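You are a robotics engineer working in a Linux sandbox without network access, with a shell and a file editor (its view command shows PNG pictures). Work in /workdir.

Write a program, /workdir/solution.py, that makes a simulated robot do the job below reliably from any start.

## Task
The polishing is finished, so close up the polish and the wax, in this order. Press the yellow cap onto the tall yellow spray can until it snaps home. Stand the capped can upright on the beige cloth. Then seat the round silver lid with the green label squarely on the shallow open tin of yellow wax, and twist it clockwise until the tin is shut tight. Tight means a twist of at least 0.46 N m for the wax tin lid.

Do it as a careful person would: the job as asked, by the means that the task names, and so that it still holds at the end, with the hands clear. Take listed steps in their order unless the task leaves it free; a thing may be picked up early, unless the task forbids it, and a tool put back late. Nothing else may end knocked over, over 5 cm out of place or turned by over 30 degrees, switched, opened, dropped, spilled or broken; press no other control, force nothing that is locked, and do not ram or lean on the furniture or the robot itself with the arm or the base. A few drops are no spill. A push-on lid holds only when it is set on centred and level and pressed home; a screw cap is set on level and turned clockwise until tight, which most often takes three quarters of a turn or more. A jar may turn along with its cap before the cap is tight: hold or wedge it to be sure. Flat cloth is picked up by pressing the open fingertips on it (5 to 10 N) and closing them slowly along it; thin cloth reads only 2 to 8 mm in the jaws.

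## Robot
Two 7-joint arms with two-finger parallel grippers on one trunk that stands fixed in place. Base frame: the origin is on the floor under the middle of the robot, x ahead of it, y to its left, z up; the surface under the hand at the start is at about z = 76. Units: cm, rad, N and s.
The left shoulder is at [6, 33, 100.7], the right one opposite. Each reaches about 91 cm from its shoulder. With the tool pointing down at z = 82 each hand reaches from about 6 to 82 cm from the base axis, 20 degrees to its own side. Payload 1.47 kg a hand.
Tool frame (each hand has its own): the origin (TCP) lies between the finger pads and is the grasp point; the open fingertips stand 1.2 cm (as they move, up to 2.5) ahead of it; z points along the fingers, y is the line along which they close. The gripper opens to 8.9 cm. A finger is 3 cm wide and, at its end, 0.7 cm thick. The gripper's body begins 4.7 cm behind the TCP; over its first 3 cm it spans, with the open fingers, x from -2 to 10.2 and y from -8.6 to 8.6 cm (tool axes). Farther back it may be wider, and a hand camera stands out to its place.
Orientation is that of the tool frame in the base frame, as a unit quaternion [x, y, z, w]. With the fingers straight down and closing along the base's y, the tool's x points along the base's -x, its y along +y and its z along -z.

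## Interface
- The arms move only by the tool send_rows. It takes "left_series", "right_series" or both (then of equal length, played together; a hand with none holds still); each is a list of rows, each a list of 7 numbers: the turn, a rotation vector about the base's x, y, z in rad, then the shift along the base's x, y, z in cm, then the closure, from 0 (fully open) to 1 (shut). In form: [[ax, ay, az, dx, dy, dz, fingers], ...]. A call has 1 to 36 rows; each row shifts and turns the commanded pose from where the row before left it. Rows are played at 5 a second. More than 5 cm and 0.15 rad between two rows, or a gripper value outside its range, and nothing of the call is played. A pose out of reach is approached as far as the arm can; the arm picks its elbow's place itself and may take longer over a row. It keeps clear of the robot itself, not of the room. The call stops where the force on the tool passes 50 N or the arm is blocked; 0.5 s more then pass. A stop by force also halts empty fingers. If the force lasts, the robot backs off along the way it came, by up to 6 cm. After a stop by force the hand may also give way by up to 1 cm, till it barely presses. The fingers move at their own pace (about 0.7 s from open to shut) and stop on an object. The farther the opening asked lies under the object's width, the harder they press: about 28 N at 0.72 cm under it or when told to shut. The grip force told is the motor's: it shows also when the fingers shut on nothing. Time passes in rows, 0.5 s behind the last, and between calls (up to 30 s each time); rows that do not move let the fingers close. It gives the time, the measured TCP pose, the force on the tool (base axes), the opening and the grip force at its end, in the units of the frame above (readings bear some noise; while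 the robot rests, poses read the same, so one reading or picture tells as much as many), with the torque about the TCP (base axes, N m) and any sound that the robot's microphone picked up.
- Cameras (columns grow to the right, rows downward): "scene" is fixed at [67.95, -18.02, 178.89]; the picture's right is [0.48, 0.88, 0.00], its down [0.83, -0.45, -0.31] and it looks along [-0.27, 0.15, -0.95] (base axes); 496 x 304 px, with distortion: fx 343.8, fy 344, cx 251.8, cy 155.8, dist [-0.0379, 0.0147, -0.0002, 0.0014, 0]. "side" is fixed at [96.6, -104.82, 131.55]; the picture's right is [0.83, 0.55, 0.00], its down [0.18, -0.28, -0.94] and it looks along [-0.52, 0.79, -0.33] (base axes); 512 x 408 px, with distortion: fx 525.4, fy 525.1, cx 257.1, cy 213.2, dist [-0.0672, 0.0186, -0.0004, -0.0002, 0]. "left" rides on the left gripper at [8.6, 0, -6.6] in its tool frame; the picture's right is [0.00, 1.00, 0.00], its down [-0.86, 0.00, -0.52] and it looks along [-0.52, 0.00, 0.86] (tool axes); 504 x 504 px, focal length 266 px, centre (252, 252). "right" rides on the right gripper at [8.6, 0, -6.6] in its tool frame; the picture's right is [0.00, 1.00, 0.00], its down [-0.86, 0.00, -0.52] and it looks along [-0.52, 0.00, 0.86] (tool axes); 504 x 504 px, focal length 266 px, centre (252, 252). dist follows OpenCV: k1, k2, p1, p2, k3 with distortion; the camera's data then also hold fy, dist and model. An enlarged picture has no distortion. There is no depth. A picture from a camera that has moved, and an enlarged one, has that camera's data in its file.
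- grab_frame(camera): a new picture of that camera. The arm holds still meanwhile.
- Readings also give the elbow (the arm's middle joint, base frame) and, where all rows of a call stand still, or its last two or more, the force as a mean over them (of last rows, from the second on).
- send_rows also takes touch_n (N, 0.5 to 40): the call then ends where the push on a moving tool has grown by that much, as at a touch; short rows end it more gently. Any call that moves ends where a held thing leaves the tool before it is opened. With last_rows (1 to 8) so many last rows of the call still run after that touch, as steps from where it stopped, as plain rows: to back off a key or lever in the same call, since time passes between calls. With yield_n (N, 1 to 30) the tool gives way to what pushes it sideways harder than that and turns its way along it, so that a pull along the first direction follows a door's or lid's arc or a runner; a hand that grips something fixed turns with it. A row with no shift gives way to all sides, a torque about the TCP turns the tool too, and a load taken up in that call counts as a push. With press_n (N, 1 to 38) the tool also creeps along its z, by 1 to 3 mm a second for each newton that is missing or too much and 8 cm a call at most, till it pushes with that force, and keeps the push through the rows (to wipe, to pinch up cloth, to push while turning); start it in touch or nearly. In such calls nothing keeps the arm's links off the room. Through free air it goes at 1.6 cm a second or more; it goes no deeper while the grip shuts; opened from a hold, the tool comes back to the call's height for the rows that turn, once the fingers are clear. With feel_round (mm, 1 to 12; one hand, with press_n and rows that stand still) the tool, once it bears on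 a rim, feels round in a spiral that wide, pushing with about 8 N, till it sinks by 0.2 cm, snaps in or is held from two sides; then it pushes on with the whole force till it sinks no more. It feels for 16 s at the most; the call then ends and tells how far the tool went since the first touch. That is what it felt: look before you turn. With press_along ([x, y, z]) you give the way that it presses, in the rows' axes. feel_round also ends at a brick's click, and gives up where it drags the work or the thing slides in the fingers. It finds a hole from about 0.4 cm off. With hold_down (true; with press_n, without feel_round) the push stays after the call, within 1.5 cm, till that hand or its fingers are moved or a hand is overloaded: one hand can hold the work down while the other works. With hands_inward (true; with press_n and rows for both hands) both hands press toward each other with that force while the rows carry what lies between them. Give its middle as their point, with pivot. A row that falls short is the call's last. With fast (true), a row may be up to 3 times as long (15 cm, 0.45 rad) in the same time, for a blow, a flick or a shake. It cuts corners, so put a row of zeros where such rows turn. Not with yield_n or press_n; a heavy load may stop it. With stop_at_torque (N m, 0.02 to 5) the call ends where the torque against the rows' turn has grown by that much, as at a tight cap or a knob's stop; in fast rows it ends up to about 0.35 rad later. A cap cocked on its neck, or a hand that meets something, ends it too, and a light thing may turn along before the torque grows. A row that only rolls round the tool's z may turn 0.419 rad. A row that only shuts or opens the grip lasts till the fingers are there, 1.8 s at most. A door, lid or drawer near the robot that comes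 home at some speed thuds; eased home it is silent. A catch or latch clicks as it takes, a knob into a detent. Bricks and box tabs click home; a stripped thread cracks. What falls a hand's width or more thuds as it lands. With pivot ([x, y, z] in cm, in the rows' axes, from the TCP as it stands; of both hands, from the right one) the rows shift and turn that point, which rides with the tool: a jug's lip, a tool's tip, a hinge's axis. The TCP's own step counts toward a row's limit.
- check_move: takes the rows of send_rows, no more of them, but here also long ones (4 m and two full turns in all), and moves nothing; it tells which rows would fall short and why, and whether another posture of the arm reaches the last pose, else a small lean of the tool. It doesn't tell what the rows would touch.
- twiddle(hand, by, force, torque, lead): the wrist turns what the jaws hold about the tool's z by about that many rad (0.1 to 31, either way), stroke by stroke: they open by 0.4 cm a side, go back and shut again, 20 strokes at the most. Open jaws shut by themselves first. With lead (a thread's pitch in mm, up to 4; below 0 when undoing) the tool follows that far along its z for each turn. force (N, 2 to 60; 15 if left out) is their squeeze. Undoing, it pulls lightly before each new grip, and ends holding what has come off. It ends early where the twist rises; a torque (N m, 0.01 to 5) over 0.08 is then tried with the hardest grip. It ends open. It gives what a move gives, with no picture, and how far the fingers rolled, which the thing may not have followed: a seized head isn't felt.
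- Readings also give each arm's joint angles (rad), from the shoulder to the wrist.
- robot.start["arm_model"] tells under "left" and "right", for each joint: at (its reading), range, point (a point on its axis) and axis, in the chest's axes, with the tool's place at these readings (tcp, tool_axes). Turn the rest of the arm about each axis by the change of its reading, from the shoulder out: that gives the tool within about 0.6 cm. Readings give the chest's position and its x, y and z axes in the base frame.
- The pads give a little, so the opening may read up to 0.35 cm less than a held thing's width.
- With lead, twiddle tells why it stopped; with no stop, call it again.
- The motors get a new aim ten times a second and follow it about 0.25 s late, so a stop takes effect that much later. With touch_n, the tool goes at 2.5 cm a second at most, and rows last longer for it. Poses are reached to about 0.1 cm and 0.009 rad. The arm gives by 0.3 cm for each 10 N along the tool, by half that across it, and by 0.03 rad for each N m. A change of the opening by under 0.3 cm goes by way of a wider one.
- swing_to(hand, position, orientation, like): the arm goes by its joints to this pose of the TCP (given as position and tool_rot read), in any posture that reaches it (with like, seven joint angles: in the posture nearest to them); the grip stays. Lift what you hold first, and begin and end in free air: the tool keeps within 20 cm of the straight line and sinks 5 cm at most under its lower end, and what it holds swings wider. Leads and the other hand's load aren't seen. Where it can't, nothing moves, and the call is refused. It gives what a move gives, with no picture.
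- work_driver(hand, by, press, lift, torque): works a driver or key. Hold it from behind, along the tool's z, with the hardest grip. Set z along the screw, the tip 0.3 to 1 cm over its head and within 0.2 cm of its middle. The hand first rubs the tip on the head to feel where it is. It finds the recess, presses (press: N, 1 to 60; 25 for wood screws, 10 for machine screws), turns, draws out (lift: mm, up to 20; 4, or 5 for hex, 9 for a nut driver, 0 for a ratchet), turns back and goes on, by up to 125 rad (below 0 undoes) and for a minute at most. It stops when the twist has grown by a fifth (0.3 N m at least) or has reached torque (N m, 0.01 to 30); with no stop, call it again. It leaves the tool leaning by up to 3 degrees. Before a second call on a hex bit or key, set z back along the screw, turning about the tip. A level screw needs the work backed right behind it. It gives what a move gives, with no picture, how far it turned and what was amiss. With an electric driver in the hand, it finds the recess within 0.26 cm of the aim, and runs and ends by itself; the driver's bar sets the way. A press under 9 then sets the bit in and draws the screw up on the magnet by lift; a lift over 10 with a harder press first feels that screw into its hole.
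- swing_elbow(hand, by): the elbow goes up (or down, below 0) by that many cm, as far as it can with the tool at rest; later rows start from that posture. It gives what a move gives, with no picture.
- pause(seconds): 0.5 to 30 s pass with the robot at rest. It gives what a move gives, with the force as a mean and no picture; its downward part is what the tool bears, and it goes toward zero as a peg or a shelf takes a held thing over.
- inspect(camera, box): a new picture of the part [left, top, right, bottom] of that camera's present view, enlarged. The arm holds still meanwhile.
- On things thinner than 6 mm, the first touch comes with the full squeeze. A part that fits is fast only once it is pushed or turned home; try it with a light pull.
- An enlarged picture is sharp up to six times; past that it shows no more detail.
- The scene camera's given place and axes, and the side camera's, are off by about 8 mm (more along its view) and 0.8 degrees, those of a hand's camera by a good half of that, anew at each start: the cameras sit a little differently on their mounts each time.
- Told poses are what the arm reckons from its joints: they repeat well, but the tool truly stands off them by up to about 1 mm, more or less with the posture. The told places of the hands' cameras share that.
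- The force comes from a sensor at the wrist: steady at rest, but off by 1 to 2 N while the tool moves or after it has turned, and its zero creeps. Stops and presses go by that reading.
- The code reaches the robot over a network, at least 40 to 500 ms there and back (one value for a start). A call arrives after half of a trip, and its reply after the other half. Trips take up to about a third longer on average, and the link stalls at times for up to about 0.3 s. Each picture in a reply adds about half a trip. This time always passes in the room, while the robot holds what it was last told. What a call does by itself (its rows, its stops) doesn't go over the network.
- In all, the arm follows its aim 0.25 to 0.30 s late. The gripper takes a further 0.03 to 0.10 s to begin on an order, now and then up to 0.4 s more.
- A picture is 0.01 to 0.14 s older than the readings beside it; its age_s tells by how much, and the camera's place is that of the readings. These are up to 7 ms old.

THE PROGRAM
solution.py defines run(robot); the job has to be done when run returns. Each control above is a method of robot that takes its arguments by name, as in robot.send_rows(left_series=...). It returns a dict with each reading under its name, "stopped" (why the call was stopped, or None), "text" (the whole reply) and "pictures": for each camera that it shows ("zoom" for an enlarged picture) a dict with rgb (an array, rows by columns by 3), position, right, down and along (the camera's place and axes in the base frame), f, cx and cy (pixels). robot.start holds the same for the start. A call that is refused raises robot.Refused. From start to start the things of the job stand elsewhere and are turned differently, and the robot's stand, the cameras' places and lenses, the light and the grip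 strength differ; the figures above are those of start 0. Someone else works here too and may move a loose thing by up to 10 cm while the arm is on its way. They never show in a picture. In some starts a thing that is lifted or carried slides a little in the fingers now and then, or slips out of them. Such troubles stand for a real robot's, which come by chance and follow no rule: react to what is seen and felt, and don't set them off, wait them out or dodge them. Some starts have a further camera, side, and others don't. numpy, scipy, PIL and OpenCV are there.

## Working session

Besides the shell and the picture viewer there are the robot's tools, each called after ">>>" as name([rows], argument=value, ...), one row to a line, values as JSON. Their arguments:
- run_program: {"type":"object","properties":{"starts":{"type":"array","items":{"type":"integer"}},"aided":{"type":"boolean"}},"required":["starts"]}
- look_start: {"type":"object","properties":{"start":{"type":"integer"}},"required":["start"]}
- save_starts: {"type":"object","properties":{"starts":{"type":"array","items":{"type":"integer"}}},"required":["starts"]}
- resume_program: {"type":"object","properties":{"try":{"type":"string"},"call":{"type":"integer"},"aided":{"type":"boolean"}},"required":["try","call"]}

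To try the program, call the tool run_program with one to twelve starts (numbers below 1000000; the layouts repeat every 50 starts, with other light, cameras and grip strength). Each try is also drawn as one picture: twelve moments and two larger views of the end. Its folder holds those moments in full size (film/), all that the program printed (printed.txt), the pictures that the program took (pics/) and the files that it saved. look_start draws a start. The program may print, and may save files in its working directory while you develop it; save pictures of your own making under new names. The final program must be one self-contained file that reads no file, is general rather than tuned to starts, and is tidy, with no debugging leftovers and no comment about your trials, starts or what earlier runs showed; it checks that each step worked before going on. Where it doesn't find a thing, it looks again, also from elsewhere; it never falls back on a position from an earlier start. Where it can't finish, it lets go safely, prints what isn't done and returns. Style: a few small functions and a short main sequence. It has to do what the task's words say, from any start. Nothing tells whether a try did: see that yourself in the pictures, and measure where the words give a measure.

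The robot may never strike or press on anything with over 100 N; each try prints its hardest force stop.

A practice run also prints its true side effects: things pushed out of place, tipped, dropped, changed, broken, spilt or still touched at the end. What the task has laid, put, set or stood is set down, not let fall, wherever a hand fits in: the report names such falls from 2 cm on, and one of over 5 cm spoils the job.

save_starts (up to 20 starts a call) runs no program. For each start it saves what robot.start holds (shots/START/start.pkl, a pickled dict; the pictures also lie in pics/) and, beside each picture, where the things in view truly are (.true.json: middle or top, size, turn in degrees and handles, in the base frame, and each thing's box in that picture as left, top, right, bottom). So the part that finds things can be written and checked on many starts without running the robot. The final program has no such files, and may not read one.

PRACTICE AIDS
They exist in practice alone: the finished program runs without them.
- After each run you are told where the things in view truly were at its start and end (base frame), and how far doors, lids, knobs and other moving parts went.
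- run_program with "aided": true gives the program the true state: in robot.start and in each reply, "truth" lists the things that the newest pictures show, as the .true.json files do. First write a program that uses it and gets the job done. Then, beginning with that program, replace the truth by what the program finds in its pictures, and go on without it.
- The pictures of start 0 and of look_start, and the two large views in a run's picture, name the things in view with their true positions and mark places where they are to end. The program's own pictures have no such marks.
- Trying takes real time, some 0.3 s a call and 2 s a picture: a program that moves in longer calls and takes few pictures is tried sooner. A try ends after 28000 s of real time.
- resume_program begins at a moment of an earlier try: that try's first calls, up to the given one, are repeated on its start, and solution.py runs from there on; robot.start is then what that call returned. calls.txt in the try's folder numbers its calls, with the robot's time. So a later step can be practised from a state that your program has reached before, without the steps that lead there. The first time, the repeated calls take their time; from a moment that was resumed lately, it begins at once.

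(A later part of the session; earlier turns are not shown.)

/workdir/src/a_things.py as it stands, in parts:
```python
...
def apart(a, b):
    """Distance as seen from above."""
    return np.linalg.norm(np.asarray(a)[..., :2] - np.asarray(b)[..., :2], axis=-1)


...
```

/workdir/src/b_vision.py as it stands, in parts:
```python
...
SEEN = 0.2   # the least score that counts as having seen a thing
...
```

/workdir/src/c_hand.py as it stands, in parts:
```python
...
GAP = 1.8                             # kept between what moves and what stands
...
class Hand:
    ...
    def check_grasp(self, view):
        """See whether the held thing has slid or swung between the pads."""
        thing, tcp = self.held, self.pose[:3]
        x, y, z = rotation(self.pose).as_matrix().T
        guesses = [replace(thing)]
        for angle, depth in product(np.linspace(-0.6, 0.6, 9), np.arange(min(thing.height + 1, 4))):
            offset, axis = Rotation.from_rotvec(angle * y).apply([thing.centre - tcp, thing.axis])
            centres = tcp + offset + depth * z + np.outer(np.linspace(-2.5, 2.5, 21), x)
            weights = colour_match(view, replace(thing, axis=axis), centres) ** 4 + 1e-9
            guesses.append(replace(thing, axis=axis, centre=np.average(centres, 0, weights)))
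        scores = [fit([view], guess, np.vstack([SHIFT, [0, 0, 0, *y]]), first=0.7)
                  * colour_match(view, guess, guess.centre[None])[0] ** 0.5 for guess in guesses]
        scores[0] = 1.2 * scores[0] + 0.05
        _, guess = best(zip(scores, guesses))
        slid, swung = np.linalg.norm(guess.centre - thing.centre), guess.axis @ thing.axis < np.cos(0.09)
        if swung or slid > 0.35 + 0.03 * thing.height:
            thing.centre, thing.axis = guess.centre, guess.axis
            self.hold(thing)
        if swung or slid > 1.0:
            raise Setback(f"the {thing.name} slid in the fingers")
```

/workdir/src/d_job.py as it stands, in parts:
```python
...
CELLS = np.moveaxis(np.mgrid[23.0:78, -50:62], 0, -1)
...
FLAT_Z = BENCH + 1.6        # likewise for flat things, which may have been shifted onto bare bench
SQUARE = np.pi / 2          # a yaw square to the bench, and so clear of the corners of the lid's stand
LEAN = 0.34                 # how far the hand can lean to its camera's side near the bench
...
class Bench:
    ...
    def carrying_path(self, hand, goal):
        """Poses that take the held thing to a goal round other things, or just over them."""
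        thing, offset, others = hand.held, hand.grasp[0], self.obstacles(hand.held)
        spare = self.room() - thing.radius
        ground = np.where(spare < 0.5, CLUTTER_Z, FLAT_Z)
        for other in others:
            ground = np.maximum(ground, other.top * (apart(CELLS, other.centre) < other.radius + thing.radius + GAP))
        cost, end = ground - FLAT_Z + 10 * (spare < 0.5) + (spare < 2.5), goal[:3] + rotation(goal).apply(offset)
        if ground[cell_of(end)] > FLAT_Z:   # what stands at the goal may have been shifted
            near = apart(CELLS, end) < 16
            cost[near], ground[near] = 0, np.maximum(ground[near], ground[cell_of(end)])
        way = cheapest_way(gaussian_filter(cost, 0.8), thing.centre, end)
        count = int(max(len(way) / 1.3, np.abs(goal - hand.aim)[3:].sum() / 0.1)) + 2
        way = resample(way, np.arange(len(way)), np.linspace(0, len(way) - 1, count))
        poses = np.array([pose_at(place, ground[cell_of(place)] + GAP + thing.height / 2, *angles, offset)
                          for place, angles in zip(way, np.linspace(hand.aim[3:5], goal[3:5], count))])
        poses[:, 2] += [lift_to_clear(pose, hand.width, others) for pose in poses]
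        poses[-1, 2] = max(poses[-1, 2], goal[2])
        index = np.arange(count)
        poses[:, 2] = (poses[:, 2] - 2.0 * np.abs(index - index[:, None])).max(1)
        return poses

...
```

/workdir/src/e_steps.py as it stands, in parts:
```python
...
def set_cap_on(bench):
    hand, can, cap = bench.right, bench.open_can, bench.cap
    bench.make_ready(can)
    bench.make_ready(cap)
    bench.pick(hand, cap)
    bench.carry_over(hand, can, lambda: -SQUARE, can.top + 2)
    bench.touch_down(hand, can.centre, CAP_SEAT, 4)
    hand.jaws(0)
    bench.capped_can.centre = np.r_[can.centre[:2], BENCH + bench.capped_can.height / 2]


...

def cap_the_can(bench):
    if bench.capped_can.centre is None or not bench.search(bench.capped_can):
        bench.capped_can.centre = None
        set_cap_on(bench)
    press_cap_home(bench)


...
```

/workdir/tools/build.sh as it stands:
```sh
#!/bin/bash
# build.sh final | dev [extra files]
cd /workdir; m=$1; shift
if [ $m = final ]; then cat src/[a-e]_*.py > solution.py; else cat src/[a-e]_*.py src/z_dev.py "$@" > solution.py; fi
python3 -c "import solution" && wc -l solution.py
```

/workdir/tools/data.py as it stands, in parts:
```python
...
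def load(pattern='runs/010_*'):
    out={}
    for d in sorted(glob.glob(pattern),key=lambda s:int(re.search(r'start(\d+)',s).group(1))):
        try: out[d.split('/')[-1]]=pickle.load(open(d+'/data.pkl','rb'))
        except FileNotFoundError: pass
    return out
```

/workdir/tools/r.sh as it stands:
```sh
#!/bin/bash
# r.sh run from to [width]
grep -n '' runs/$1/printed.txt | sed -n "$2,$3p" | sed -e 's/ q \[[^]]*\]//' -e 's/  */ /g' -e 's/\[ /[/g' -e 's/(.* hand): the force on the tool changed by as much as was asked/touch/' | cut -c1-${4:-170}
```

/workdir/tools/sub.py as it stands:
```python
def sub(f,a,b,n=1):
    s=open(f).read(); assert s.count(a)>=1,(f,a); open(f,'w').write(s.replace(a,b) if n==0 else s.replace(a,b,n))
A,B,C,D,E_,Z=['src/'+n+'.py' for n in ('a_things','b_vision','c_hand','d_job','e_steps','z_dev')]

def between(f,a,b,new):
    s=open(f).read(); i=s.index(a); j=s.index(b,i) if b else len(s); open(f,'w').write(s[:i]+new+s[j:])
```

```bash
cd /workdir && tail -n 22 runs/020_start2/printed.txt | sed -e 's/ q \[[^]]*\]//' -e 's/  */ /g' | cut -c1-150 | grep -v File; n=$(grep -n DROPPED runs/020_start17/printed.txt | cut -d: -f1); bash tools/r.sh 020_start17 $((n+8)) 200 150 | grep -v 'w 8.8[89] 0.[01]$'; n=$(grep -n DROPPED runs/020_start19/printed.txt | cut -d: -f1); bash tools/r.sh 020_start19 $((n+8)) $((n+40)) 150 | grep -v 'w 8.8[89] 0.[01]$'
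```

```text
 r 98.3 [45.26 -8.33 83.94 -0.32 -0.01 -0.03] f [ 0.1 -0.1 -0.4] t [ 0.01 0.01 -0.01] w 8.56 20.5
 r 99.4 [45.3 -8.31 81.8 -0.32 -0.01 -0.02] f [ 0.1 -0.1 -0.1] t [0.03 0. 0. ] w 8.56 21.1
 r 100.8 [45.8 -8.35 85.88 -0.3 -0. 0. ] f [ 0.4 -0.4 -0.4] t [ 0.05 0.04 -0.01] w 8.56 20.5
# check_grasp p19 0.58 [-0.08 -0.4 -0.02] tin lid [45.85 -8.46 86.28] tilt 1.0 ERR [-0.05 -0.06 -0.22] true tilt 3
# spot p19 True [0.58, 0.99] wax tin [45.47 -8.51 77.1 ] tilt 0.0 ERR [-0.03 -0.01 0. ] true tilt 0
 r 102.8 [45.39 -8.81 85.81 -0.3 -0.02 -0. ] f [ 0.1 -0.2 0. ] t [0.03 0. 0. ] w 8.56 20.3
 r 108.1 [45.39 -8.81 79.57 -0.3 -0.02 -0. ] f [0.1 0.1 0.3] t [-0.02 0.03 0. ] w 8.56 20.6 touch_n=3 stopped in row 23 (right hand): the force on the
# CRASH Traceback (most recent call last):
 try: (globals().get('experiment') or _run)(Spy(robot))
 ~~~~~~~~~~~~~~~~~~~~~~~~~~~~~~~~~~~~~^^^^^^^^^^^^
 if s not in (17, 19): return feel(robot, bench, s)
 ~~~~^^^^^^^^^^^^^^^^^
 bench.touch_down(hand, tin.centre[:2] + OFF, LID_SEAT, 3)
 ~~~~~~~~~~~~~~~~^^^^^^^^^^^^^^^^^^^^^^^^^^^^^^^^^^^^^^^^^
 raise Setback(f"the {hand.held.name} met something too high up")
<run_path>.Setback: the tin lid met something too high up

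 
56:# examine p27 True [0.69, 0.71] spray can [39.38 33.66 78.85] tilt 90.0 [0.22 0.98 0. ] ERR [-0.02 -0.24 -0.05] true tilt 90
60: l 160.1 [39.31 33.62 88.53 -1.79 -0.34 0. ] f [0. -0.1 0.2] t [0.03 0. -0.01] w 8.88 0.1 touch_n=8
61: l 162.5 [39.43 33.69 84.62 -1.78 -0.34 -0. ] f [0.1 -0.1 0. ] t [0.03 0.01 -0.01] w 8.88 0.2 touch_n=8
62:# spot p28 True [0.69, 0.48] spray can [39.4 33.77 78.85] tilt 90.0 [0.21 0.98 0. ] ERR [-0. -0.13 -0.05] true tilt 90
64: l 168.5 [39.47 33.82 78.75 -1.78 -0.34 -0. ] f [-0.1 0. -0.2] t [-0.02 -0.01 0.01] w 8.88 0.1 touch_n=4
65: l 170.5 [39.46 33.81 78.77 -1.79 -0.34 0. ] f [0.5 0.2 -0.1] t [-0.13 0.04 0.03] w 5.61 27.7
66:# free_spot [39. 20.]
67: l 172.8 [39.41 33.82 88.99 -1.78 -0.34 -0. ] f [-0.3 -0.2 -3.1] t [0.03 -0.04 0.02] w 5.61 27.9
68: l 177.1 [39.07 29.43 88.92 -2.76 0.18 0. ] f [0. 0.5 -3.1] t [-0.06 -0.03 -0.01] w 5.61 27.9
69:# check_grasp p29 0.29 [0.28 1.54 0.84] spray can [39.59 29.62 87.45] tilt 46.7 [0.67 0.27 0.69] ERR [0.59 0.22 -1.55] true tilt 60
70:Setback the spray can slid in the fingers
71:# free_spot [39. 20.]
72: l 180.1 [39.06 29.45 90.72 -2.76 0.18 0. ] f [-0.1 0.4 -3.2] t [-0.04 -0.03 0. ] w 5.61 27.9
73: l 183.9 [38.11 25.58 90.37 2.55 0.59 -0. ] f [0.2 0.3 -2.7] t [-0.07 0.01 -0.04] w 5.61 28.1
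74:# check_grasp p30 0.27 [-0.06 2.65 0.73] spray can [39.24 24.72 88.13] tilt 13.4 [0.19 -0.13 0.97] ERR [1.24 -0.88 -2.17] true tilt 37
75:# free_spot [39. 20.]
76: l 186.7 [38.08 25.61 91.42 2.55 0.59 -0. ] f [0. 0.5 -3.1] t [-0.09 -0.02 -0.04] w 5.61 27.6
77: l 190.4 [38.97 21.85 91.03 1.57 0.82 -0.01] f [0.2 0.3 -3.1] t [-0.06 0.03 -0.02] w 5.61 27.5
78:# check_grasp p31 0.52 [-0.06 2.65 0.73] spray can [38.99 19.95 89.19] tilt 0.3 ERR [0.09 -1.95 -1.91] true tilt 23
79: l 193.1 [38.95 21.85 91.02 1.58 0.82 -0. ] f [0.1 0.5 -3. ] t [-0.07 0.03 -0.01] w 5.61 28.1
80: l 197.9 [38.95 21.83 86.03 1.58 0.82 -0. ] f [-0.2 -0.1 -2.8] t [0.01 -0.02 0.03] w 5.61 27.5 touch_n=5 stopped in row 18 touch
93:# examine p36 True [0.62, 0.73] spray can [33.54 14.21 78.85] tilt 90.0 [-0.13 -0.99 0. ] ERR [-0.06 0.31 -0.05] true tilt 90
96: r 235.0 [32.65 14.24 106.47 1.5 0.44 -0. ] f [-0.2 0.6 -0.2] t [-0.1 -0.02 0.01] w 8.88 0.1 right hand out of reach, approached as far as the arm 
97:Setback the right arm fell short
107: 
96: r 253.3 [34.4 -28.99 102.5 -1.6 0. -0. ] f [-0.1 0.2 -0.1] t [-0.05 0. 0. ] w 8.88 0.2
99:# examine p43 True [0.3, 0.68] capped can [39.46 -27.31 78.69] tilt 91.1 [0.51 -0.86 -0.02] ERR [0.36 -0.61 -0.21] true tilt 90
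103: r 273.0 [39.45 -27.3 88.83 2.1 -0.34 0. ] f [-0.1 0.2 0.1] t [-0.02 -0.02 0. ] w 8.88 0.1 touch_n=8
104: r 275.5 [39.44 -27.33 84.76 2.1 -0.34 -0. ] f [0.3 -0.2 0.1] t [0.01 0.04 0. ] w 8.88 0.1 touch_n=8
105:# spot p44 True [0.3, 0.86] capped can [39.46 -27.31 78.69] tilt 91.1 [0.51 -0.86 -0.02] ERR [0.36 -0.61 -0.21] true tilt 90
107: r 281.6 [39.45 -27.3 78.78 2.1 -0.34 -0. ] f [-0.3 0. -0.1] t [0. -0.04 -0.01] w 8.88 0.0 touch_n=4
108: r 283.8 [39.47 -27.28 78.81 2.1 -0.33 -0.01] f [-0.1 0.9 0.6] t [0.23 0.13 -0.03] w 5.64 28.2
109:# free_spot [39. -27.]
110: r 286.3 [39.44 -27.33 90.36 2.1 -0.33 -0.01] f [0.1 0.2 -3.3] t [-0.06 0. 0.01] w 5.64 27.9
111: r 291.5 [39.07 -27.13 90.33 -2.87 0.45 0. ] f [0.1 0.5 -3.1] t [-0.1 0. -0.07] w 5.64 27.8
112:# check_grasp p45 0.49 [0.06 0.1 0.95] capped can [39.17 -27.1 90.26] tilt 46.2 [0.7 0.19 0.69] ERR [0.57 0.2 0.36] true tilt 45
113: r 296.3 [39.04 -27.12 90.34 -2.25 0.81 0. ] f [0. 0.5 -3. ] t [-0.12 0. -0.09] w 5.64 27.9
114:# check_grasp p46 0.69 [0.06 0.1 0.95] capped can [39.11 -27.03 90.31] tilt 25.4 [0.27 0.33 0.9 ] ERR [0.31 0.37 0.61] true tilt 24
115: r 301.3 [39.01 -27.1 90.38 -1.59 1.23 -0.02] f [0.3 0.7 -3.2] t [-0.06 -0.01 -0.01] w 5.64 28.1
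116:# check_grasp p47 0.62 [0.06 0.1 0.95] capped can [39.01 -26.98 90.4 ] tilt 1.5 ERR [0.01 0.22 0.7 ] true tilt 1
117: r 304.1 [39.05 -27.18 90.34 -1.58 1.23 0.01] f [0. 0.5 -3.4] t [-0.01 -0.02 -0.04] w 5.64 27.9
118: r 308.0 [39.02 -27.18 86.5 -1.58 1.23 0.01] f [0.3 -0.2 -2.5] t [-0.05 0.02 0.05] w 5.64 27.4 touch_n=5 stopped in row 15 touch
126:# examine p52 True [0.56, 0.6] capped can [39.05 -27.25 86.8 ] tilt 0.0 ERR [-0.05 0.05 1.1 ] true tilt 0
```

```bash
cd /workdir && python3 - <<'E'
import sys; sys.path.insert(0,'tools')
from sub import *
sub(C,'scores[0] = 1.2 * scores[0] + 0.05','scores[0] = max(1.2 * scores[0] + 0.05, 2 * SEEN)')
E
python3 tools/gtest.py 1 | tail -24 | cut -c1-90; bash tools/build.sh dev
```

```text
cap 013s1p80 1.1 0.4 0.0 0 True err -0.8 0.5 5.2
spr 013s1p32 -2.9 0.9 21.7 0 True err -1.1 0.4 5.3
tin 014s4p23 0.3 -0.2 -0.1 0 False err -0.3 0.2 0.1
tin 017s5p26 0.0 -0.3 0.0 0 False err -0.0 0.3 -0.0
tin 014s7p62 -0.1 0.3 0.1 0 False err 0.1 -0.3 -0.1
tin 014s4p22 0.3 -0.2 -0.3 0 False err -0.3 0.2 0.3
tin 014s2p69 -0.1 0.3 0.1 0 False err 0.1 -0.3 -0.1
tin 014s7p63 -0.1 0.3 0.3 0 False err 0.1 -0.3 -0.3
tin 014s4p21 0.3 -0.2 0.1 1 False err -0.3 0.2 -0.1
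tin 014s2p70 -0.1 0.3 1.1 1 False err 0.1 -0.3 -1.1
tin 014s4p42 0.3 0.8 0.2 1 False err -0.3 0.1 -0.2
tin 012s7p82 0.7 1.1 0.3 5 True err 0.1 -0.4 1.3
tin 013s7p52 -0.9 0.2 -8.5 1 False err 0.9 -0.2 8.5
tin 018s14p34 0.1 -0.1 -18.7 2 False err -0.1 0.1 18.7
tin 013s1p54 -0.1 0.6 -6.8 10 False err 0.1 -0.8 4.7
yel 015s7p72 -0.0 -0.3 -0.1 0 False err 0.0 0.3 0.1
yel 015s7p73 -0.0 -1.7 -0.2 0 False err 0.1 0.8 0.2
yel 018s13p54 -1.8 0.9 7.0 18 True err -0.6 0.5 9.6
yel 018s13p46 -0.1 -0.3 70.5 0 True err 0.3 0.9 -35.1
yel 018s13p39 -0.3 -0.1 70.7 90 True err -0.3 -0.2 -85.1
261 281
1088 solution.py
```

>>> run_program(starts=[20,21,22,23,24,25,26,27,28,29], aided=true)

```text
start 20: the program ran to its end; ended at 461 s after 248 calls; force stops 0; side effects: none; picture: runs/021_start20/film.png
truly, at the start (base frame, cm): furniture polish can middle [40.8, 34.6, 85.7], turned -132.0 degrees; polishing cloth middle [61.6, -27.0, 76.8], its own corners [[55.5, -14.0, 76.1], [63.4, -29.1, 76.1], [65.8, -39.9, 76.1], [75.4, -25.9, 76.1]], 70% lying open; wax tin middle [43.8, -9.2, 77.1], turned -94.0 degrees; wax tin lid middle [45.0, 8.0, 83.5], turned -90.0 degrees; maple test block middle [45.0, 8.0, 79.5], turned -90.0 degrees; lid middle [41.0, -20.0, 78.6], turned -90.0 degrees; cross screwdriver middle [59.5, 2.0, 77.5], turned -86.0 degrees; bench brush middle [61.8, 26.9, 78.3], turned -90.0 degrees
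truly, at the end (base frame, cm): furniture polish can middle [63.5, -28.3, 85.9], turned -134.0 degrees; polishing cloth middle [61.6, -27.0, 76.5], its own corners [[55.6, -13.9, 76.1], [63.1, -29.2, 76.0], [65.9, -39.9, 76.1], [75.4, -25.9, 76.3]], 70% lying open; wax tin middle [44.2, -9.0, 77.1], turned -102.0 degrees; lid middle [63.4, -28.1, 95.1], turned -84.0 degrees; wax tin lid middle [44.2, -9.0, 78.1], turned 156.0 degrees
truly, parts that move: first tuning key turns from 0 (shut) to 360 (open) degrees: 0 at the start, 0 to 0 on the way, 0 at the end; second tuning key turns from 0 (shut) to 360 (open) degrees: 0 at the start, 0 to 0 on the way, 0 at the end; third tuning key turns from 0 (shut) to 360 (open) degrees: 0 at the start, 0 to 0 on the way, 0 at the end; fourth tuning key turns from 0 (shut) to 360 (open) degrees: -0 at the start, -0 to -0 on the way, -0 at the end; fifth tuning key turns from 0 (shut) to 360 (open) degrees: 0 at the start, 0 to 0 on the way, 0 at the end

start 21: the program ran to its end; ended at 538 s after 279 calls; force stops 0; side effects: wax tin was pushed out of place; picture: runs/021_start21/film.png
truly, at the start (base frame, cm): furniture polish can middle [33.9, 43.6, 85.7], turned -26.0 degrees; polishing cloth middle [61.6, -27.0, 76.8], its own corners [[55.5, -14.0, 76.1], [63.4, -29.1, 76.1], [65.8, -39.9, 76.1], [75.4, -25.9, 76.1]], 70% lying open; wax tin middle [34.7, 4.6, 77.1], turned -7.0 degrees; wax tin lid middle [45.0, 8.0, 83.5], turned -90.0 degrees; lid middle [41.0, -20.0, 78.6], turned -90.0 degrees; maple test block middle [45.0, 8.0, 79.5], turned -90.0 degrees; cross screwdriver middle [59.5, 2.0, 77.5], turned -86.0 degrees
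truly, at the end (base frame, cm): furniture polish can middle [63.0, -27.8, 85.9], turned -27.0 degrees; polishing cloth middle [61.7, -27.0, 76.6], its own corners [[55.6, -13.9, 76.1], [63.2, -29.1, 76.0], [65.9, -39.9, 76.1], [75.4, -25.9, 76.2]], 70% lying open; wax tin middle [33.9, -3.3, 77.1], turned -19.0 degrees; lid middle [62.9, -27.6, 95.1], turned -91.0 degrees; wax tin lid middle [33.9, -3.3, 78.1], turned 154.0 degrees
truly, parts that move: first tuning key turns from 0 (shut) to 360 (open) degrees: 0 at the start, 0 to 0 on the way, 0 at the end; second tuning key turns from 0 (shut) to 360 (open) degrees: 0 at the start, 0 to 0 on the way, 0 at the end; third tuning key turns from 0 (shut) to 360 (open) degrees: 0 at the start, 0 to 0 on the way, 0 at the end; fourth tuning key turns from 0 (shut) to 360 (open) degrees: -0 at the start, -0 to -0 on the way, -0 at the end; fifth tuning key turns from 0 (shut) to 360 (open) degrees: 0 at the start, 0 to 0 on the way, 0 at the end

start 22: the program ran to its end; ended at 454 s after 249 calls; force stops 0; side effects: none; picture: runs/021_start22/film.png
truly, at the start (base frame, cm): furniture polish can middle [49.8, 50.6, 85.7], turned 57.0 degrees; polishing cloth middle [66.6, -22.0, 76.8], its own corners [[60.6, -9.0, 76.1], [68.4, -24.1, 76.1], [70.9, -34.9, 76.1], [80.4, -20.9, 76.1]], 70% lying open; wax tin middle [46.0, -2.7, 77.1], turned -45.0 degrees; wax tin lid middle [50.0, 13.0, 83.5], turned -90.0 degrees; lid middle [46.0, -15.0, 78.6], turned -90.0 degrees; maple test block middle [50.0, 13.0, 79.5], turned -90.0 degrees; bench brush middle [66.8, 31.9, 78.3], turned -90.0 degrees
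truly, at the end (base frame, cm): furniture polish can middle [68.0, -22.7, 85.9], turned 57.0 degrees; polishing cloth middle [66.6, -22.0, 76.6], its own corners [[60.7, -8.9, 76.1], [68.1, -24.2, 76.0], [70.9, -34.9, 76.1], [80.4, -20.8, 76.3]], 70% lying open; wax tin middle [46.3, -2.4, 77.1], turned -55.0 degrees; lid middle [68.0, -22.5, 95.1], turned -90.0 degrees
truly, parts that move: first tuning key turns from 0 (shut) to 360 (open) degrees: 0 at the start, 0 to 0 on the way, 0 at the end; third tuning key turns from 0 (shut) to 360 (open) degrees: 0 at the start, 0 to 0 on the way, 0 at the end; fourth tuning key turns from 0 (shut) to 360 (open) degrees: -0 at the start, -0 to -0 on the way, -0 at the end; fifth tuning key turns from 0 (shut) to 360 (open) degrees: 0 at the start, 0 to 0 on the way, 0 at the end; second tuning key turns from 0 (shut) to 360 (open) degrees: 0 at the start, 0 to 0 on the way, 0 at the end

start 23: the program ran to its end; ended at 473 s after 247 calls; force stops 0; side effects: none; picture: runs/021_start23/film.png
truly, at the start (base frame, cm): furniture polish can middle [46.0, 39.4, 85.7], turned 152.0 degrees; polishing cloth middle [56.6, -27.0, 76.8], its own corners [[50.6, -14.0, 76.1], [58.4, -29.1, 76.1], [60.9, -39.9, 76.1], [70.4, -25.9, 76.1]], 70% lying open; wax tin middle [29.3, -1.4, 77.1], turned -24.0 degrees; wax tin lid middle [40.0, 8.0, 83.5], turned -90.0 degrees; maple test block middle [40.0, 8.0, 79.5], turned -90.0 degrees; lid middle [36.0, -20.0, 78.6], turned -90.0 degrees; bench brush middle [56.8, 26.9, 78.3], turned -90.0 degrees
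truly, at the end (base frame, cm): furniture polish can middle [58.1, -28.3, 85.9], turned 153.0 degrees; polishing cloth middle [56.7, -27.0, 76.5], its own corners [[50.6, -13.9, 76.1], [58.2, -29.1, 76.0], [60.9, -39.9, 76.1], [70.4, -25.9, 76.2]], 70% lying open; wax tin middle [29.6, -1.1, 77.1], turned -31.0 degrees; lid middle [57.9, -28.1, 95.2], turned -91.0 degrees; guitar neck middle [58.9, -50.7, 78.7], turned -90.0 degrees; bench brush middle [56.8, 26.9, 78.3], turned -90.0 degrees
truly, parts that move: first tuning key turns from 0 (shut) to 360 (open) degrees: 0 at the start, 0 to 0 on the way, 0 at the end; second tuning key turns from 0 (shut) to 360 (open) degrees: 0 at the start, 0 to 0 on the way, 0 at the end; third tuning key turns from 0 (shut) to 360 (open) degrees: 0 at the start, 0 to 0 on the way, 0 at the end; fourth tuning key turns from 0 (shut) to 360 (open) degrees: -0 at the start, -0 to -0 on the way, -0 at the end; fifth tuning key turns from 0 (shut) to 360 (open) degrees: 0 at the start, 0 to 0 on the way, 0 at the end

start 24: the program ran to its end; ended at 568 s after 270 calls; force stops 0; side effects: none; picture: runs/021_start24/film.png
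truly, at the start (base frame, cm): furniture polish can middle [37.4, 36.8, 85.7], turned -130.0 degrees; polishing cloth middle [61.6, -22.0, 76.8], its own corners [[55.6, -9.0, 76.1], [63.4, -24.1, 76.1], [65.9, -34.9, 76.1], [75.4, -20.9, 76.1]], 70% lying open; wax tin middle [38.9, 2.5, 77.1], turned 32.0 degrees; wax tin lid middle [45.0, 13.0, 83.5], turned -90.0 degrees; lid middle [41.0, -15.0, 78.6], turned -90.0 degrees; maple test block middle [45.0, 13.0, 79.5], turned -90.0 degrees; bench brush middle [61.8, 31.9, 78.3], turned -90.0 degrees; cross screwdriver middle [59.5, 7.0, 77.5], turned -86.0 degrees
truly, at the end (base frame, cm): furniture polish can middle [63.1, -22.7, 85.9], turned -130.0 degrees; polishing cloth middle [61.6, -22.0, 76.6], its own corners [[55.6, -8.9, 76.1], [63.1, -24.2, 76.0], [65.9, -34.9, 76.1], [75.4, -20.8, 76.2]], 70% lying open; wax tin middle [39.2, 2.5, 77.1], turned 25.0 degrees; lid middle [63.1, -22.4, 95.1], turned -92.0 degrees; guitar neck middle [63.9, -45.7, 78.7], turned -90.0 degrees
truly, parts that move: first tuning key turns from 0 (shut) to 360 (open) degrees: 0 at the start, 0 to 0 on the way, 0 at the end; second tuning key turns from 0 (shut) to 360 (open) degrees: 0 at the start, 0 to 0 on the way, 0 at the end; third tuning key turns from 0 (shut) to 360 (open) degrees: 0 at the start, 0 to 0 on the way, 0 at the end; fourth tuning key turns from 0 (shut) to 360 (open) degrees: -0 at the start, -0 to -0 on the way, -0 at the end; fifth tuning key turns from 0 (shut) to 360 (open) degrees: 0 at the start, 0 to 0 on the way, 0 at the end

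start 25: the program ran to its end; ended at 399 s after 219 calls; force stops 0; side effects: none; picture: runs/021_start25/film.png
truly, at the start (base frame, cm): furniture polish can middle [38.0, 16.6, 85.7], turned 2.0 degrees; polishing cloth middle [61.6, -27.0, 76.8], its own corners [[55.5, -14.0, 76.1], [63.4, -29.1, 76.1], [65.8, -39.9, 76.1], [75.4, -25.9, 76.1]], 70% lying open; wax tin middle [40.9, -5.2, 77.1], turned -178.0 degrees; wax tin lid middle [45.0, 8.0, 83.5], turned -90.0 degrees; lid middle [41.0, -20.0, 78.6], turned -90.0 degrees; maple test block middle [45.0, 8.0, 79.5], turned -90.0 degrees
truly, at the end (base frame, cm): furniture polish can middle [62.8, -28.3, 85.9], turned 2.0 degrees; polishing cloth middle [61.6, -27.0, 76.5], its own corners [[55.6, -13.9, 76.1], [63.1, -29.2, 76.0], [65.9, -39.9, 76.1], [75.4, -25.9, 76.2]], 70% lying open; wax tin middle [41.3, -4.9, 77.1], turned 175.0 degrees; lid middle [62.7, -28.1, 95.1], turned -90.0 degrees; wax tin lid middle [41.3, -4.9, 78.1], turned 161.0 degrees
truly, parts that move: first tuning key turns from 0 (shut) to 360 (open) degrees: 0 at the start, 0 to 0 on the way, 0 at the end; second tuning key turns from 0 (shut) to 360 (open) degrees: 0 at the start, 0 to 0 on the way, 0 at the end; third tuning key turns from 0 (shut) to 360 (open) degrees: 0 at the start, 0 to 0 on the way, 0 at the end; fourth tuning key turns from 0 (shut) to 360 (open) degrees: -0 at the start, -0 to -0 on the way, -0 at the end; fifth tuning key turns from 0 (shut) to 360 (open) degrees: 0 at the start, 0 to 0 on the way, 0 at the end

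start 26: the program ran to its end; ended at 463 s after 246 calls; force stops 0; side effects: none; picture: runs/021_start26/film.png
truly, at the start (base frame, cm): furniture polish can middle [44.2, 44.8, 85.7], turned 159.0 degrees; polishing cloth middle [66.6, -22.0, 76.8], its own corners [[60.5, -9.0, 76.1], [68.4, -24.1, 76.1], [70.9, -34.9, 76.1], [80.4, -20.9, 76.1]], 70% lying open; wax tin middle [43.9, 1.1, 77.1], turned 74.0 degrees; lid middle [46.0, -15.0, 78.6], turned -90.0 degrees; wax tin lid middle [50.0, 13.0, 83.5], turned -90.0 degrees; maple test block middle [50.0, 13.0, 79.5], turned -90.0 degrees
truly, at the end (base frame, cm): furniture polish can middle [68.5, -22.5, 85.9], turned 158.0 degrees; polishing cloth middle [66.6, -22.0, 76.6], its own corners [[60.6, -8.9, 76.1], [68.2, -24.1, 76.0], [70.9, -34.9, 76.1], [80.4, -20.8, 76.3]], 70% lying open; wax tin middle [44.4, 1.1, 77.1], turned 66.0 degrees; lid middle [68.4, -22.3, 95.1], turned -91.0 degrees
truly, parts that move: first tuning key turns from 0 (shut) to 360 (open) degrees: 0 at the start, 0 to 0 on the way, 0 at the end; second tuning key turns from 0 (shut) to 360 (open) degrees: 0 at the start, 0 to 0 on the way, 0 at the end; third tuning key turns from 0 (shut) to 360 (open) degrees: 0 at the start, 0 to 0 on the way, 0 at the end; fourth tuning key turns from 0 (shut) to 360 (open) degrees: -0 at the start, -0 to -0 on the way, -0 at the end; fifth tuning key turns from 0 (shut) to 360 (open) degrees: 0 at the start, 0 to 0 on the way, 0 at the end

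start 27: the program ran to its end; ended at 409 s after 218 calls; force stops 0; side effects: none; picture: runs/021_start27/film.png
truly, at the start (base frame, cm): furniture polish can middle [33.0, 12.0, 85.7], turned 77.0 degrees; polishing cloth middle [61.6, -27.0, 76.8], its own corners [[55.5, -14.0, 76.1], [63.4, -29.1, 76.1], [65.8, -39.9, 76.1], [75.4, -25.9, 76.1]], 70% lying open; wax tin middle [39.3, -7.9, 77.1], turned -114.0 degrees; wax tin lid middle [45.0, 8.0, 83.5], turned -90.0 degrees; maple test block middle [45.0, 8.0, 79.5], turned -90.0 degrees; lid middle [41.0, -20.0, 78.6], turned -90.0 degrees; cross screwdriver middle [59.5, 2.0, 77.5], turned -86.0 degrees
truly, at the end (base frame, cm): furniture polish can middle [62.9, -28.1, 85.9], turned 78.0 degrees; polishing cloth middle [61.6, -27.0, 76.5], its own corners [[55.6, -13.9, 76.1], [63.2, -29.2, 76.0], [65.9, -39.9, 76.1], [75.4, -25.8, 76.3]], 70% lying open; wax tin middle [39.6, -7.6, 77.1], turned -125.0 degrees; lid middle [62.9, -27.9, 95.1], turned -89.0 degrees; wax tin lid middle [39.6, -7.6, 78.1], turned 161.0 degrees
truly, parts that move: first tuning key turns from 0 (shut) to 360 (open) degrees: 0 at the start, 0 to 0 on the way, 0 at the end; second tuning key turns from 0 (shut) to 360 (open) degrees: 0 at the start, 0 to 0 on the way, 0 at the end; third tuning key turns from 0 (shut) to 360 (open) degrees: 0 at the start, 0 to 0 on the way, 0 at the end; fourth tuning key turns from 0 (shut) to 360 (open) degrees: -0 at the start, -0 to -0 on the way, -0 at the end; fifth tuning key turns from 0 (shut) to 360 (open) degrees: 0 at the start, 0 to 0 on the way, 0 at the end

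start 28: the program ran to its end; ended at 543 s after 251 calls; force stops 0; side effects: none; picture: runs/021_start28/film.png
truly, at the start (base frame, cm): furniture polish can middle [49.5, 33.6, 85.7], turned 39.0 degrees; polishing cloth middle [56.6, -32.0, 76.8], its own corners [[50.6, -19.0, 76.1], [58.4, -34.1, 76.1], [60.9, -44.9, 76.1], [70.4, -30.9, 76.1]], 70% lying open; wax tin middle [33.1, -9.2, 77.1], turned -33.0 degrees; wax tin lid middle [40.0, 3.0, 83.5], turned -90.0 degrees; lid middle [36.0, -25.0, 78.6], turned -90.0 degrees; maple test block middle [40.0, 3.0, 79.5], turned -90.0 degrees; cross screwdriver middle [54.5, -3.0, 77.5], turned -86.0 degrees; penlight battery middle [64.0, -11.5, 78.5], turned -90.0 degrees; bench brush middle [56.8, 21.9, 78.3], turned -90.0 degrees; spare pickup middle [60.5, 2.0, 76.8], turned -90.0 degrees
truly, at the end (base frame, cm): furniture polish can middle [58.0, -33.4, 85.9], turned 39.0 degrees; polishing cloth middle [56.6, -32.0, 76.5], its own corners [[50.6, -18.9, 76.1], [58.1, -34.1, 76.0], [60.9, -44.9, 76.1], [70.4, -30.8, 76.2]], 70% lying open; wax tin middle [33.5, -9.0, 77.1], turned -46.0 degrees; lid middle [57.9, -33.2, 95.2], turned -79.0 degrees; wax tin lid middle [33.5, -9.0, 78.1], turned 144.0 degrees
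truly, parts that move: first tuning key turns from 0 (shut) to 360 (open) degrees: 0 at the start, 0 to 0 on the way, 0 at the end; third tuning key turns from 0 (shut) to 360 (open) degrees: 0 at the start, 0 to 0 on the way, 0 at the end; fourth tuning key turns from 0 (shut) to 360 (open) degrees: -0 at the start, -0 to -0 on the way, -0 at the end; fifth tuning key turns from 0 (shut) to 360 (open) degrees: 0 at the start, 0 to 0 on the way, 0 at the end; second tuning key turns from 0 (shut) to 360 (open) degrees: 0 at the start, 0 to 0 on the way, 0 at the end

start 29: the program ran to its end; ended at 473 s after 251 calls; force stops 0; side effects: none; picture: runs/021_start29/film.png
truly, at the start (base frame, cm): furniture polish can middle [39.6, 46.9, 85.7], turned 16.0 degrees; polishing cloth middle [61.6, -27.0, 76.8], its own corners [[55.5, -14.0, 76.1], [63.4, -29.1, 76.1], [65.8, -39.9, 76.1], [75.4, -25.9, 76.1]], 70% lying open; wax tin middle [49.6, -3.2, 77.1], turned -47.0 degrees; wax tin lid middle [45.0, 8.0, 83.5], turned -90.0 degrees; lid middle [41.0, -20.0, 78.6], turned -90.0 degrees; maple test block middle [45.0, 8.0, 79.5], turned -90.0 degrees
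truly, at the end (base frame, cm): furniture polish can middle [63.1, -27.7, 85.9], turned 16.0 degrees; polishing cloth middle [61.6, -27.0, 76.5], its own corners [[55.6, -13.9, 76.1], [63.2, -29.1, 76.0], [65.9, -39.9, 76.1], [75.4, -25.8, 76.3]], 70% lying open; wax tin middle [49.9, -3.1, 77.1], turned -56.0 degrees; lid middle [63.0, -27.5, 95.1], turned -91.0 degrees
truly, parts that move: first tuning key turns from 0 (shut) to 360 (open) degrees: 0 at the start, 0 to 0 on the way, 0 at the end; second tuning key turns from 0 (shut) to 360 (open) degrees: 0 at the start, 0 to 0 on the way, 0 at the end; third tuning key turns from 0 (shut) to 360 (open) degrees: 0 at the start, 0 to 0 on the way, 0 at the end; fourth tuning key turns from 0 (shut) to 360 (open) degrees: -0 at the start, -0 to -0 on the way, -0 at the end; fifth tuning key turns from 0 (shut) to 360 (open) degrees: 0 at the start, 0 to 0 on the way, 0 at the end
```

```bash
cd /workdir; cat > tools/s.sh <<'E'
#!/bin/bash
# s.sh RUNNUMBER: one line a start
for d in runs/$1_start*; do echo -n "${d#runs/}: "; grep -E '^# (twist_once|CRASH)|^Setback|^Done|^Not done|heard: (pop|crack|thud)' $d/printed.txt | sed -e 's/.*heard:/heard/' -e 's/# twist_once //' -e 's/Setback: the /!/' | uniq -c | sed -e 's/^ *1 //' -e 's/^ *//' | tr '\n' ';' | cut -c1-${2:-400}; echo; done | grep -v '^$'
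E
bash tools/s.sh 021
```

```text
021_start20: 0.36;0.74;Done.;
021_start21: !capped can slid in the fingers;0.44;0.72;Done.;
021_start22: 0.12;0.76;Done.;
021_start23: 0.27;0.80;Done.;
021_start24: heard pop;!cap came off the can;0.46;0.76;Done.;
021_start25: 0.27;0.84;Done.;
021_start26: 0.42;0.73;Done.;
021_start27: 0.28;0.73;Done.;
021_start28: 0.04;0.82;Done.;
021_start29: 0.36;0.73;Done.;
```

```bash
cd /workdir && cat > tools/tr.py <<'E'
import pickle,sys
D=pickle.load(open(f'runs/{sys.argv[1]}/data.pkl','rb'))
for i in range(int(sys.argv[2]),int(sys.argv[3])+1):
    x=D[i]; t=x['truth']; f=lambda n: (t[n]['centre'],t[n]['tilt'])
    print(i,x['tag'],x['pose'][:3].round(1),'tin',t['wax tin']['centre'],'can',*f('furniture polish can'),'cap',*f('lid'),*(('lid',*f('wax tin lid')) if len(sys.argv)>4 else ()))
E
for s in 21 24; do n=$(grep -n -m1 Setback runs/021_start$s/printed.txt | cut -d: -f1); bash tools/r.sh 021_start$s $((n-9)) $((n+9)) 150; echo; done
```

```text
96: r 237.0 [37.04 20.98 106.47 -1.57 -0. 0. ] f [0. -0.2 -0.3] t [0.03 -0.01 -0.01] w 8.84 0.0
97: r 240.1 [37.04 20.92 100.6 -1.57 -0. 0. ] f [-0.2 -0.2 -0.2] t [0.03 -0.02 0. ] w 8.84 0.0 touch_n=8
98:# spot p42 True [1.0, 0.39] capped can [37.02 20.97 86.8 ] tilt 0.0 ERR [0.02 0.07 1.1 ] true tilt 0
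99: r 241.3 [37.04 20.97 99.84 -1.57 -0. -0. ] f [0.2 -0.2 0.3] t [0.02 0.03 0. ] w 8.84 0.1
100: r 246.4 [37. 20.97 93.35 -1.57 -0. -0. ] f [0.3 0. -0.4] t [0. 0.06 0.01] w 8.84 0.0 touch_n=4
101: r 248.2 [37. 20.97 93.39 -1.57 -0. 0. ] f [-0.1 0.2 -0.2] t [-0.04 0. 0. ] w 5.68 27.9
102: r 250.1 [36.97 21.01 96.83 -1.57 0. 0. ] f [0.2 0. -3.2] t [0.01 0.03 0. ] w 5.68 27.5
103: r 253.8 [35.45 3.42 97.43 -1.57 -0. 0. ] f [0. 0.4 -3.3] t [0.1 0. -0.01] w 5.68 28.0
104:# check_grasp p43 0.62 [-0.14 8.31 -0.01] capped can [35.46 3.26 89.12] tilt 0.2 ERR [-0.04 -0.04 1.82] true tilt 0
105:Setback: the capped can slid in the fingers
106:# free_spot [43. -4.]
107: r 256.4 [35.41 3.38 99.2 -1.57 -0.01 0. ] f [-0.2 -0.1 -2.8] t [0.01 -0.04 -0.01] w 5.68 27.8
108: r 258.8 [43.06 -3.86 98.53 -1.57 -0.01 0. ] f [-0.1 0.4 -3.1] t [-0.06 -0.02 -0.01] w 5.68 27.8
109:# check_grasp p44 0.73 [-0.14 8.31 -0.01] capped can [43.06 -4.05 90.22] tilt 0.0 ERR [-0.04 -0.05 1.82] true tilt 0
110: r 261.1 [43.02 -3.82 98.53 -1.57 -0.01 0. ] f [0. 0.1 -3. ] t [-0.02 0. 0.01] w 5.68 28.0
111: r 264.1 [43.07 -3.79 95.92 -1.57 -0. -0. ] f [-0.2 -0.5 -2.8] t [0.07 0. 0.01] w 5.68 27.8 touch_n=5 stopped in row 12 touch
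112: r 265.2 [43.07 -3.79 95.93 -1.57 -0. -0. ] f [-0.3 -0.2 0.1] t [0.03 -0.06 0. ] w 8.88 0.0
113: r 266.9 [42.98 -3.82 106.57 -1.57 -0. -0. ] f [-0.2 -0.2 0.3] t [0.03 -0.03 -0.01] w 8.88 0.1
114: r 267.8 [42.99 -3.8 106.57 -1.57 -0. -0. ] f [-0.2 0.2 0. ] t [-0.02 -0.04 0. ] w 8.88 0.1

93: r 246.3 [56.05 -32.01 111.02 -0.2 0. 0. ] f [0.2 0.3 0. ] t [-0.03 0.03 -0.04] w 0.0 21.8
94:# find_cloth p41 [1.0, 0.3] cloth [63.5 -23. 76.3] tilt 0.0 ERR [1.9 -1. -0.5] true tilt None
95: r 248.5 [56.04 -31.99 111.02 -0.2 0. -0. ] f [0.2 0.5 -0.2] t [-0.05 0.05 -0.03] w 8.87 0.0
96: r 252.3 [37.12 21.04 106.48 -1.57 -0. -0. ] f [0.1 0.3 -0.1] t [-0.03 0. 0. ] w 8.87 0.1
97: r 255.6 [37.1 21.04 100.61 -1.57 -0. -0. ] f [0. -0.2 0.3] t [0.03 0. -0.02] w 8.87 0.0 touch_n=8
98:# spot p42 True [1.0, 0.36] capped can [37.08 21.06 86.8 ] tilt 0.0 ERR [0.08 -0.04 1.1 ] true tilt 0
99: r 257.1 [37.1 21.08 99.81 -1.57 -0. -0. ] f [0.2 -0.1 0.4] t [0.01 0.03 -0.01] w 8.87 0.0
100: r 262.4 [37.14 21.06 93.42 -1.57 -0. -0. ] f [0.2 0. 0. ] t [0.01 0.03 0.01] w 8.87 0.1 touch_n=4
101: r 264.8 [37.09 21.06 93.45 -1.57 -0. -0. ] f [-0.2 -0.1 0. ] t [0.01 0.01 0. ] w 5.67 27.7 heard: pop
102:Setback: the cap came off the can
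103: r 266.1 [37.09 21.06 93.46 -1.57 -0. -0. ] f [0.1 -0.1 -0.4] t [0.01 0.01 0. ] w 8.87 0.1 heard: snap
104: r 268.3 [37.06 21.03 106.48 -1.57 0. -0. ] f [-0.1 0.1 -0.2] t [-0.03 -0.01 0.01] w 8.87 0.1
105: l 269.4 [33.01 50. 110.05 0.7 -0. 0. ] f [0.3 0.8 -0.2] t [-0.16 0.07 -0.01] w 8.87 0.0
106: r 272.5 [32.98 -34.02 110. -0.7 0. 0. ] f [0. 0.2 -0.2] t [-0.03 0.01 -0.01] w 8.87 0.0
107: r 273.6 [33.02 -33.99 110.01 -0.7 0. 0. ] f [0. 0.1 -0.1] t [-0.01 0. -0.01] w 8.87 0.1
108: l 274.6 [33.01 50. 110.05 0.7 -0. 0. ] f [0.3 1. -0.1] t [-0.18 0.07 -0.01] w 8.87 0.0
109: r 277.9 [30.15 21.03 111.12 -0.2 -0. -0. ] f [0. -0.3 0.1] t [0.07 0. -0.03] w 8.87 0.1
110: r 280.6 [34.05 21.88 107.56 -0.3 0. -0. ] f [0. 0.2 -0.3] t [-0.02 0. -0.02] w 8.87 0.0
111: r 283.9 [30.84 19.24 102.6 -1.6 -0. 0. ] f [-0.2 0. 0.2] t [-0.01 -0.03 0.01] w 8.87 0.0
```

```bash
cd /workdir && python3 - <<'E'
import sys; sys.path.insert(0,'tools')
from sub import *
sub(C,'scores[0] = max(1.2 * scores[0] + 0.05, 2 * SEEN)','scores[0] = 1.2 * scores[0] + 0.05')
sub(C,'''        guesses = [replace(thing)]
''','''        if abs(thing.axis @ x) * thing.height > 13:   # a can held across reaches out of the picture
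            return
        guesses = [replace(thing)]
''')
sub(D,'''            ground = np.maximum(ground, other.top * (apart(CELLS, other.centre) < other.radius + thing.radius + GAP))
''','''            under = apart(CELLS, other.centre) < other.radius + thing.radius + GAP
            ground[under] = np.maximum(ground[under], other.top + SAG)
''')
sub(D,'''SQUARE = np.pi / 2 ''','''SAG = 2.5                   # further room over other things, in case a held thing slides down
SQUARE = np.pi / 2 ''')
sub(E_,'''lambda: -SQUARE, can.top + 2)''','''lambda: -SQUARE, can.top + GAP + SAG)''')
sub(E_,'''def cap_the_can(bench):
''','''def cap_the_can(bench):
    bench.cloth.centre = None   # the can is stood on the cloth after this, wherever it is now
''')
E
bash tools/build.sh dev
```

```text
1093 solution.py
```

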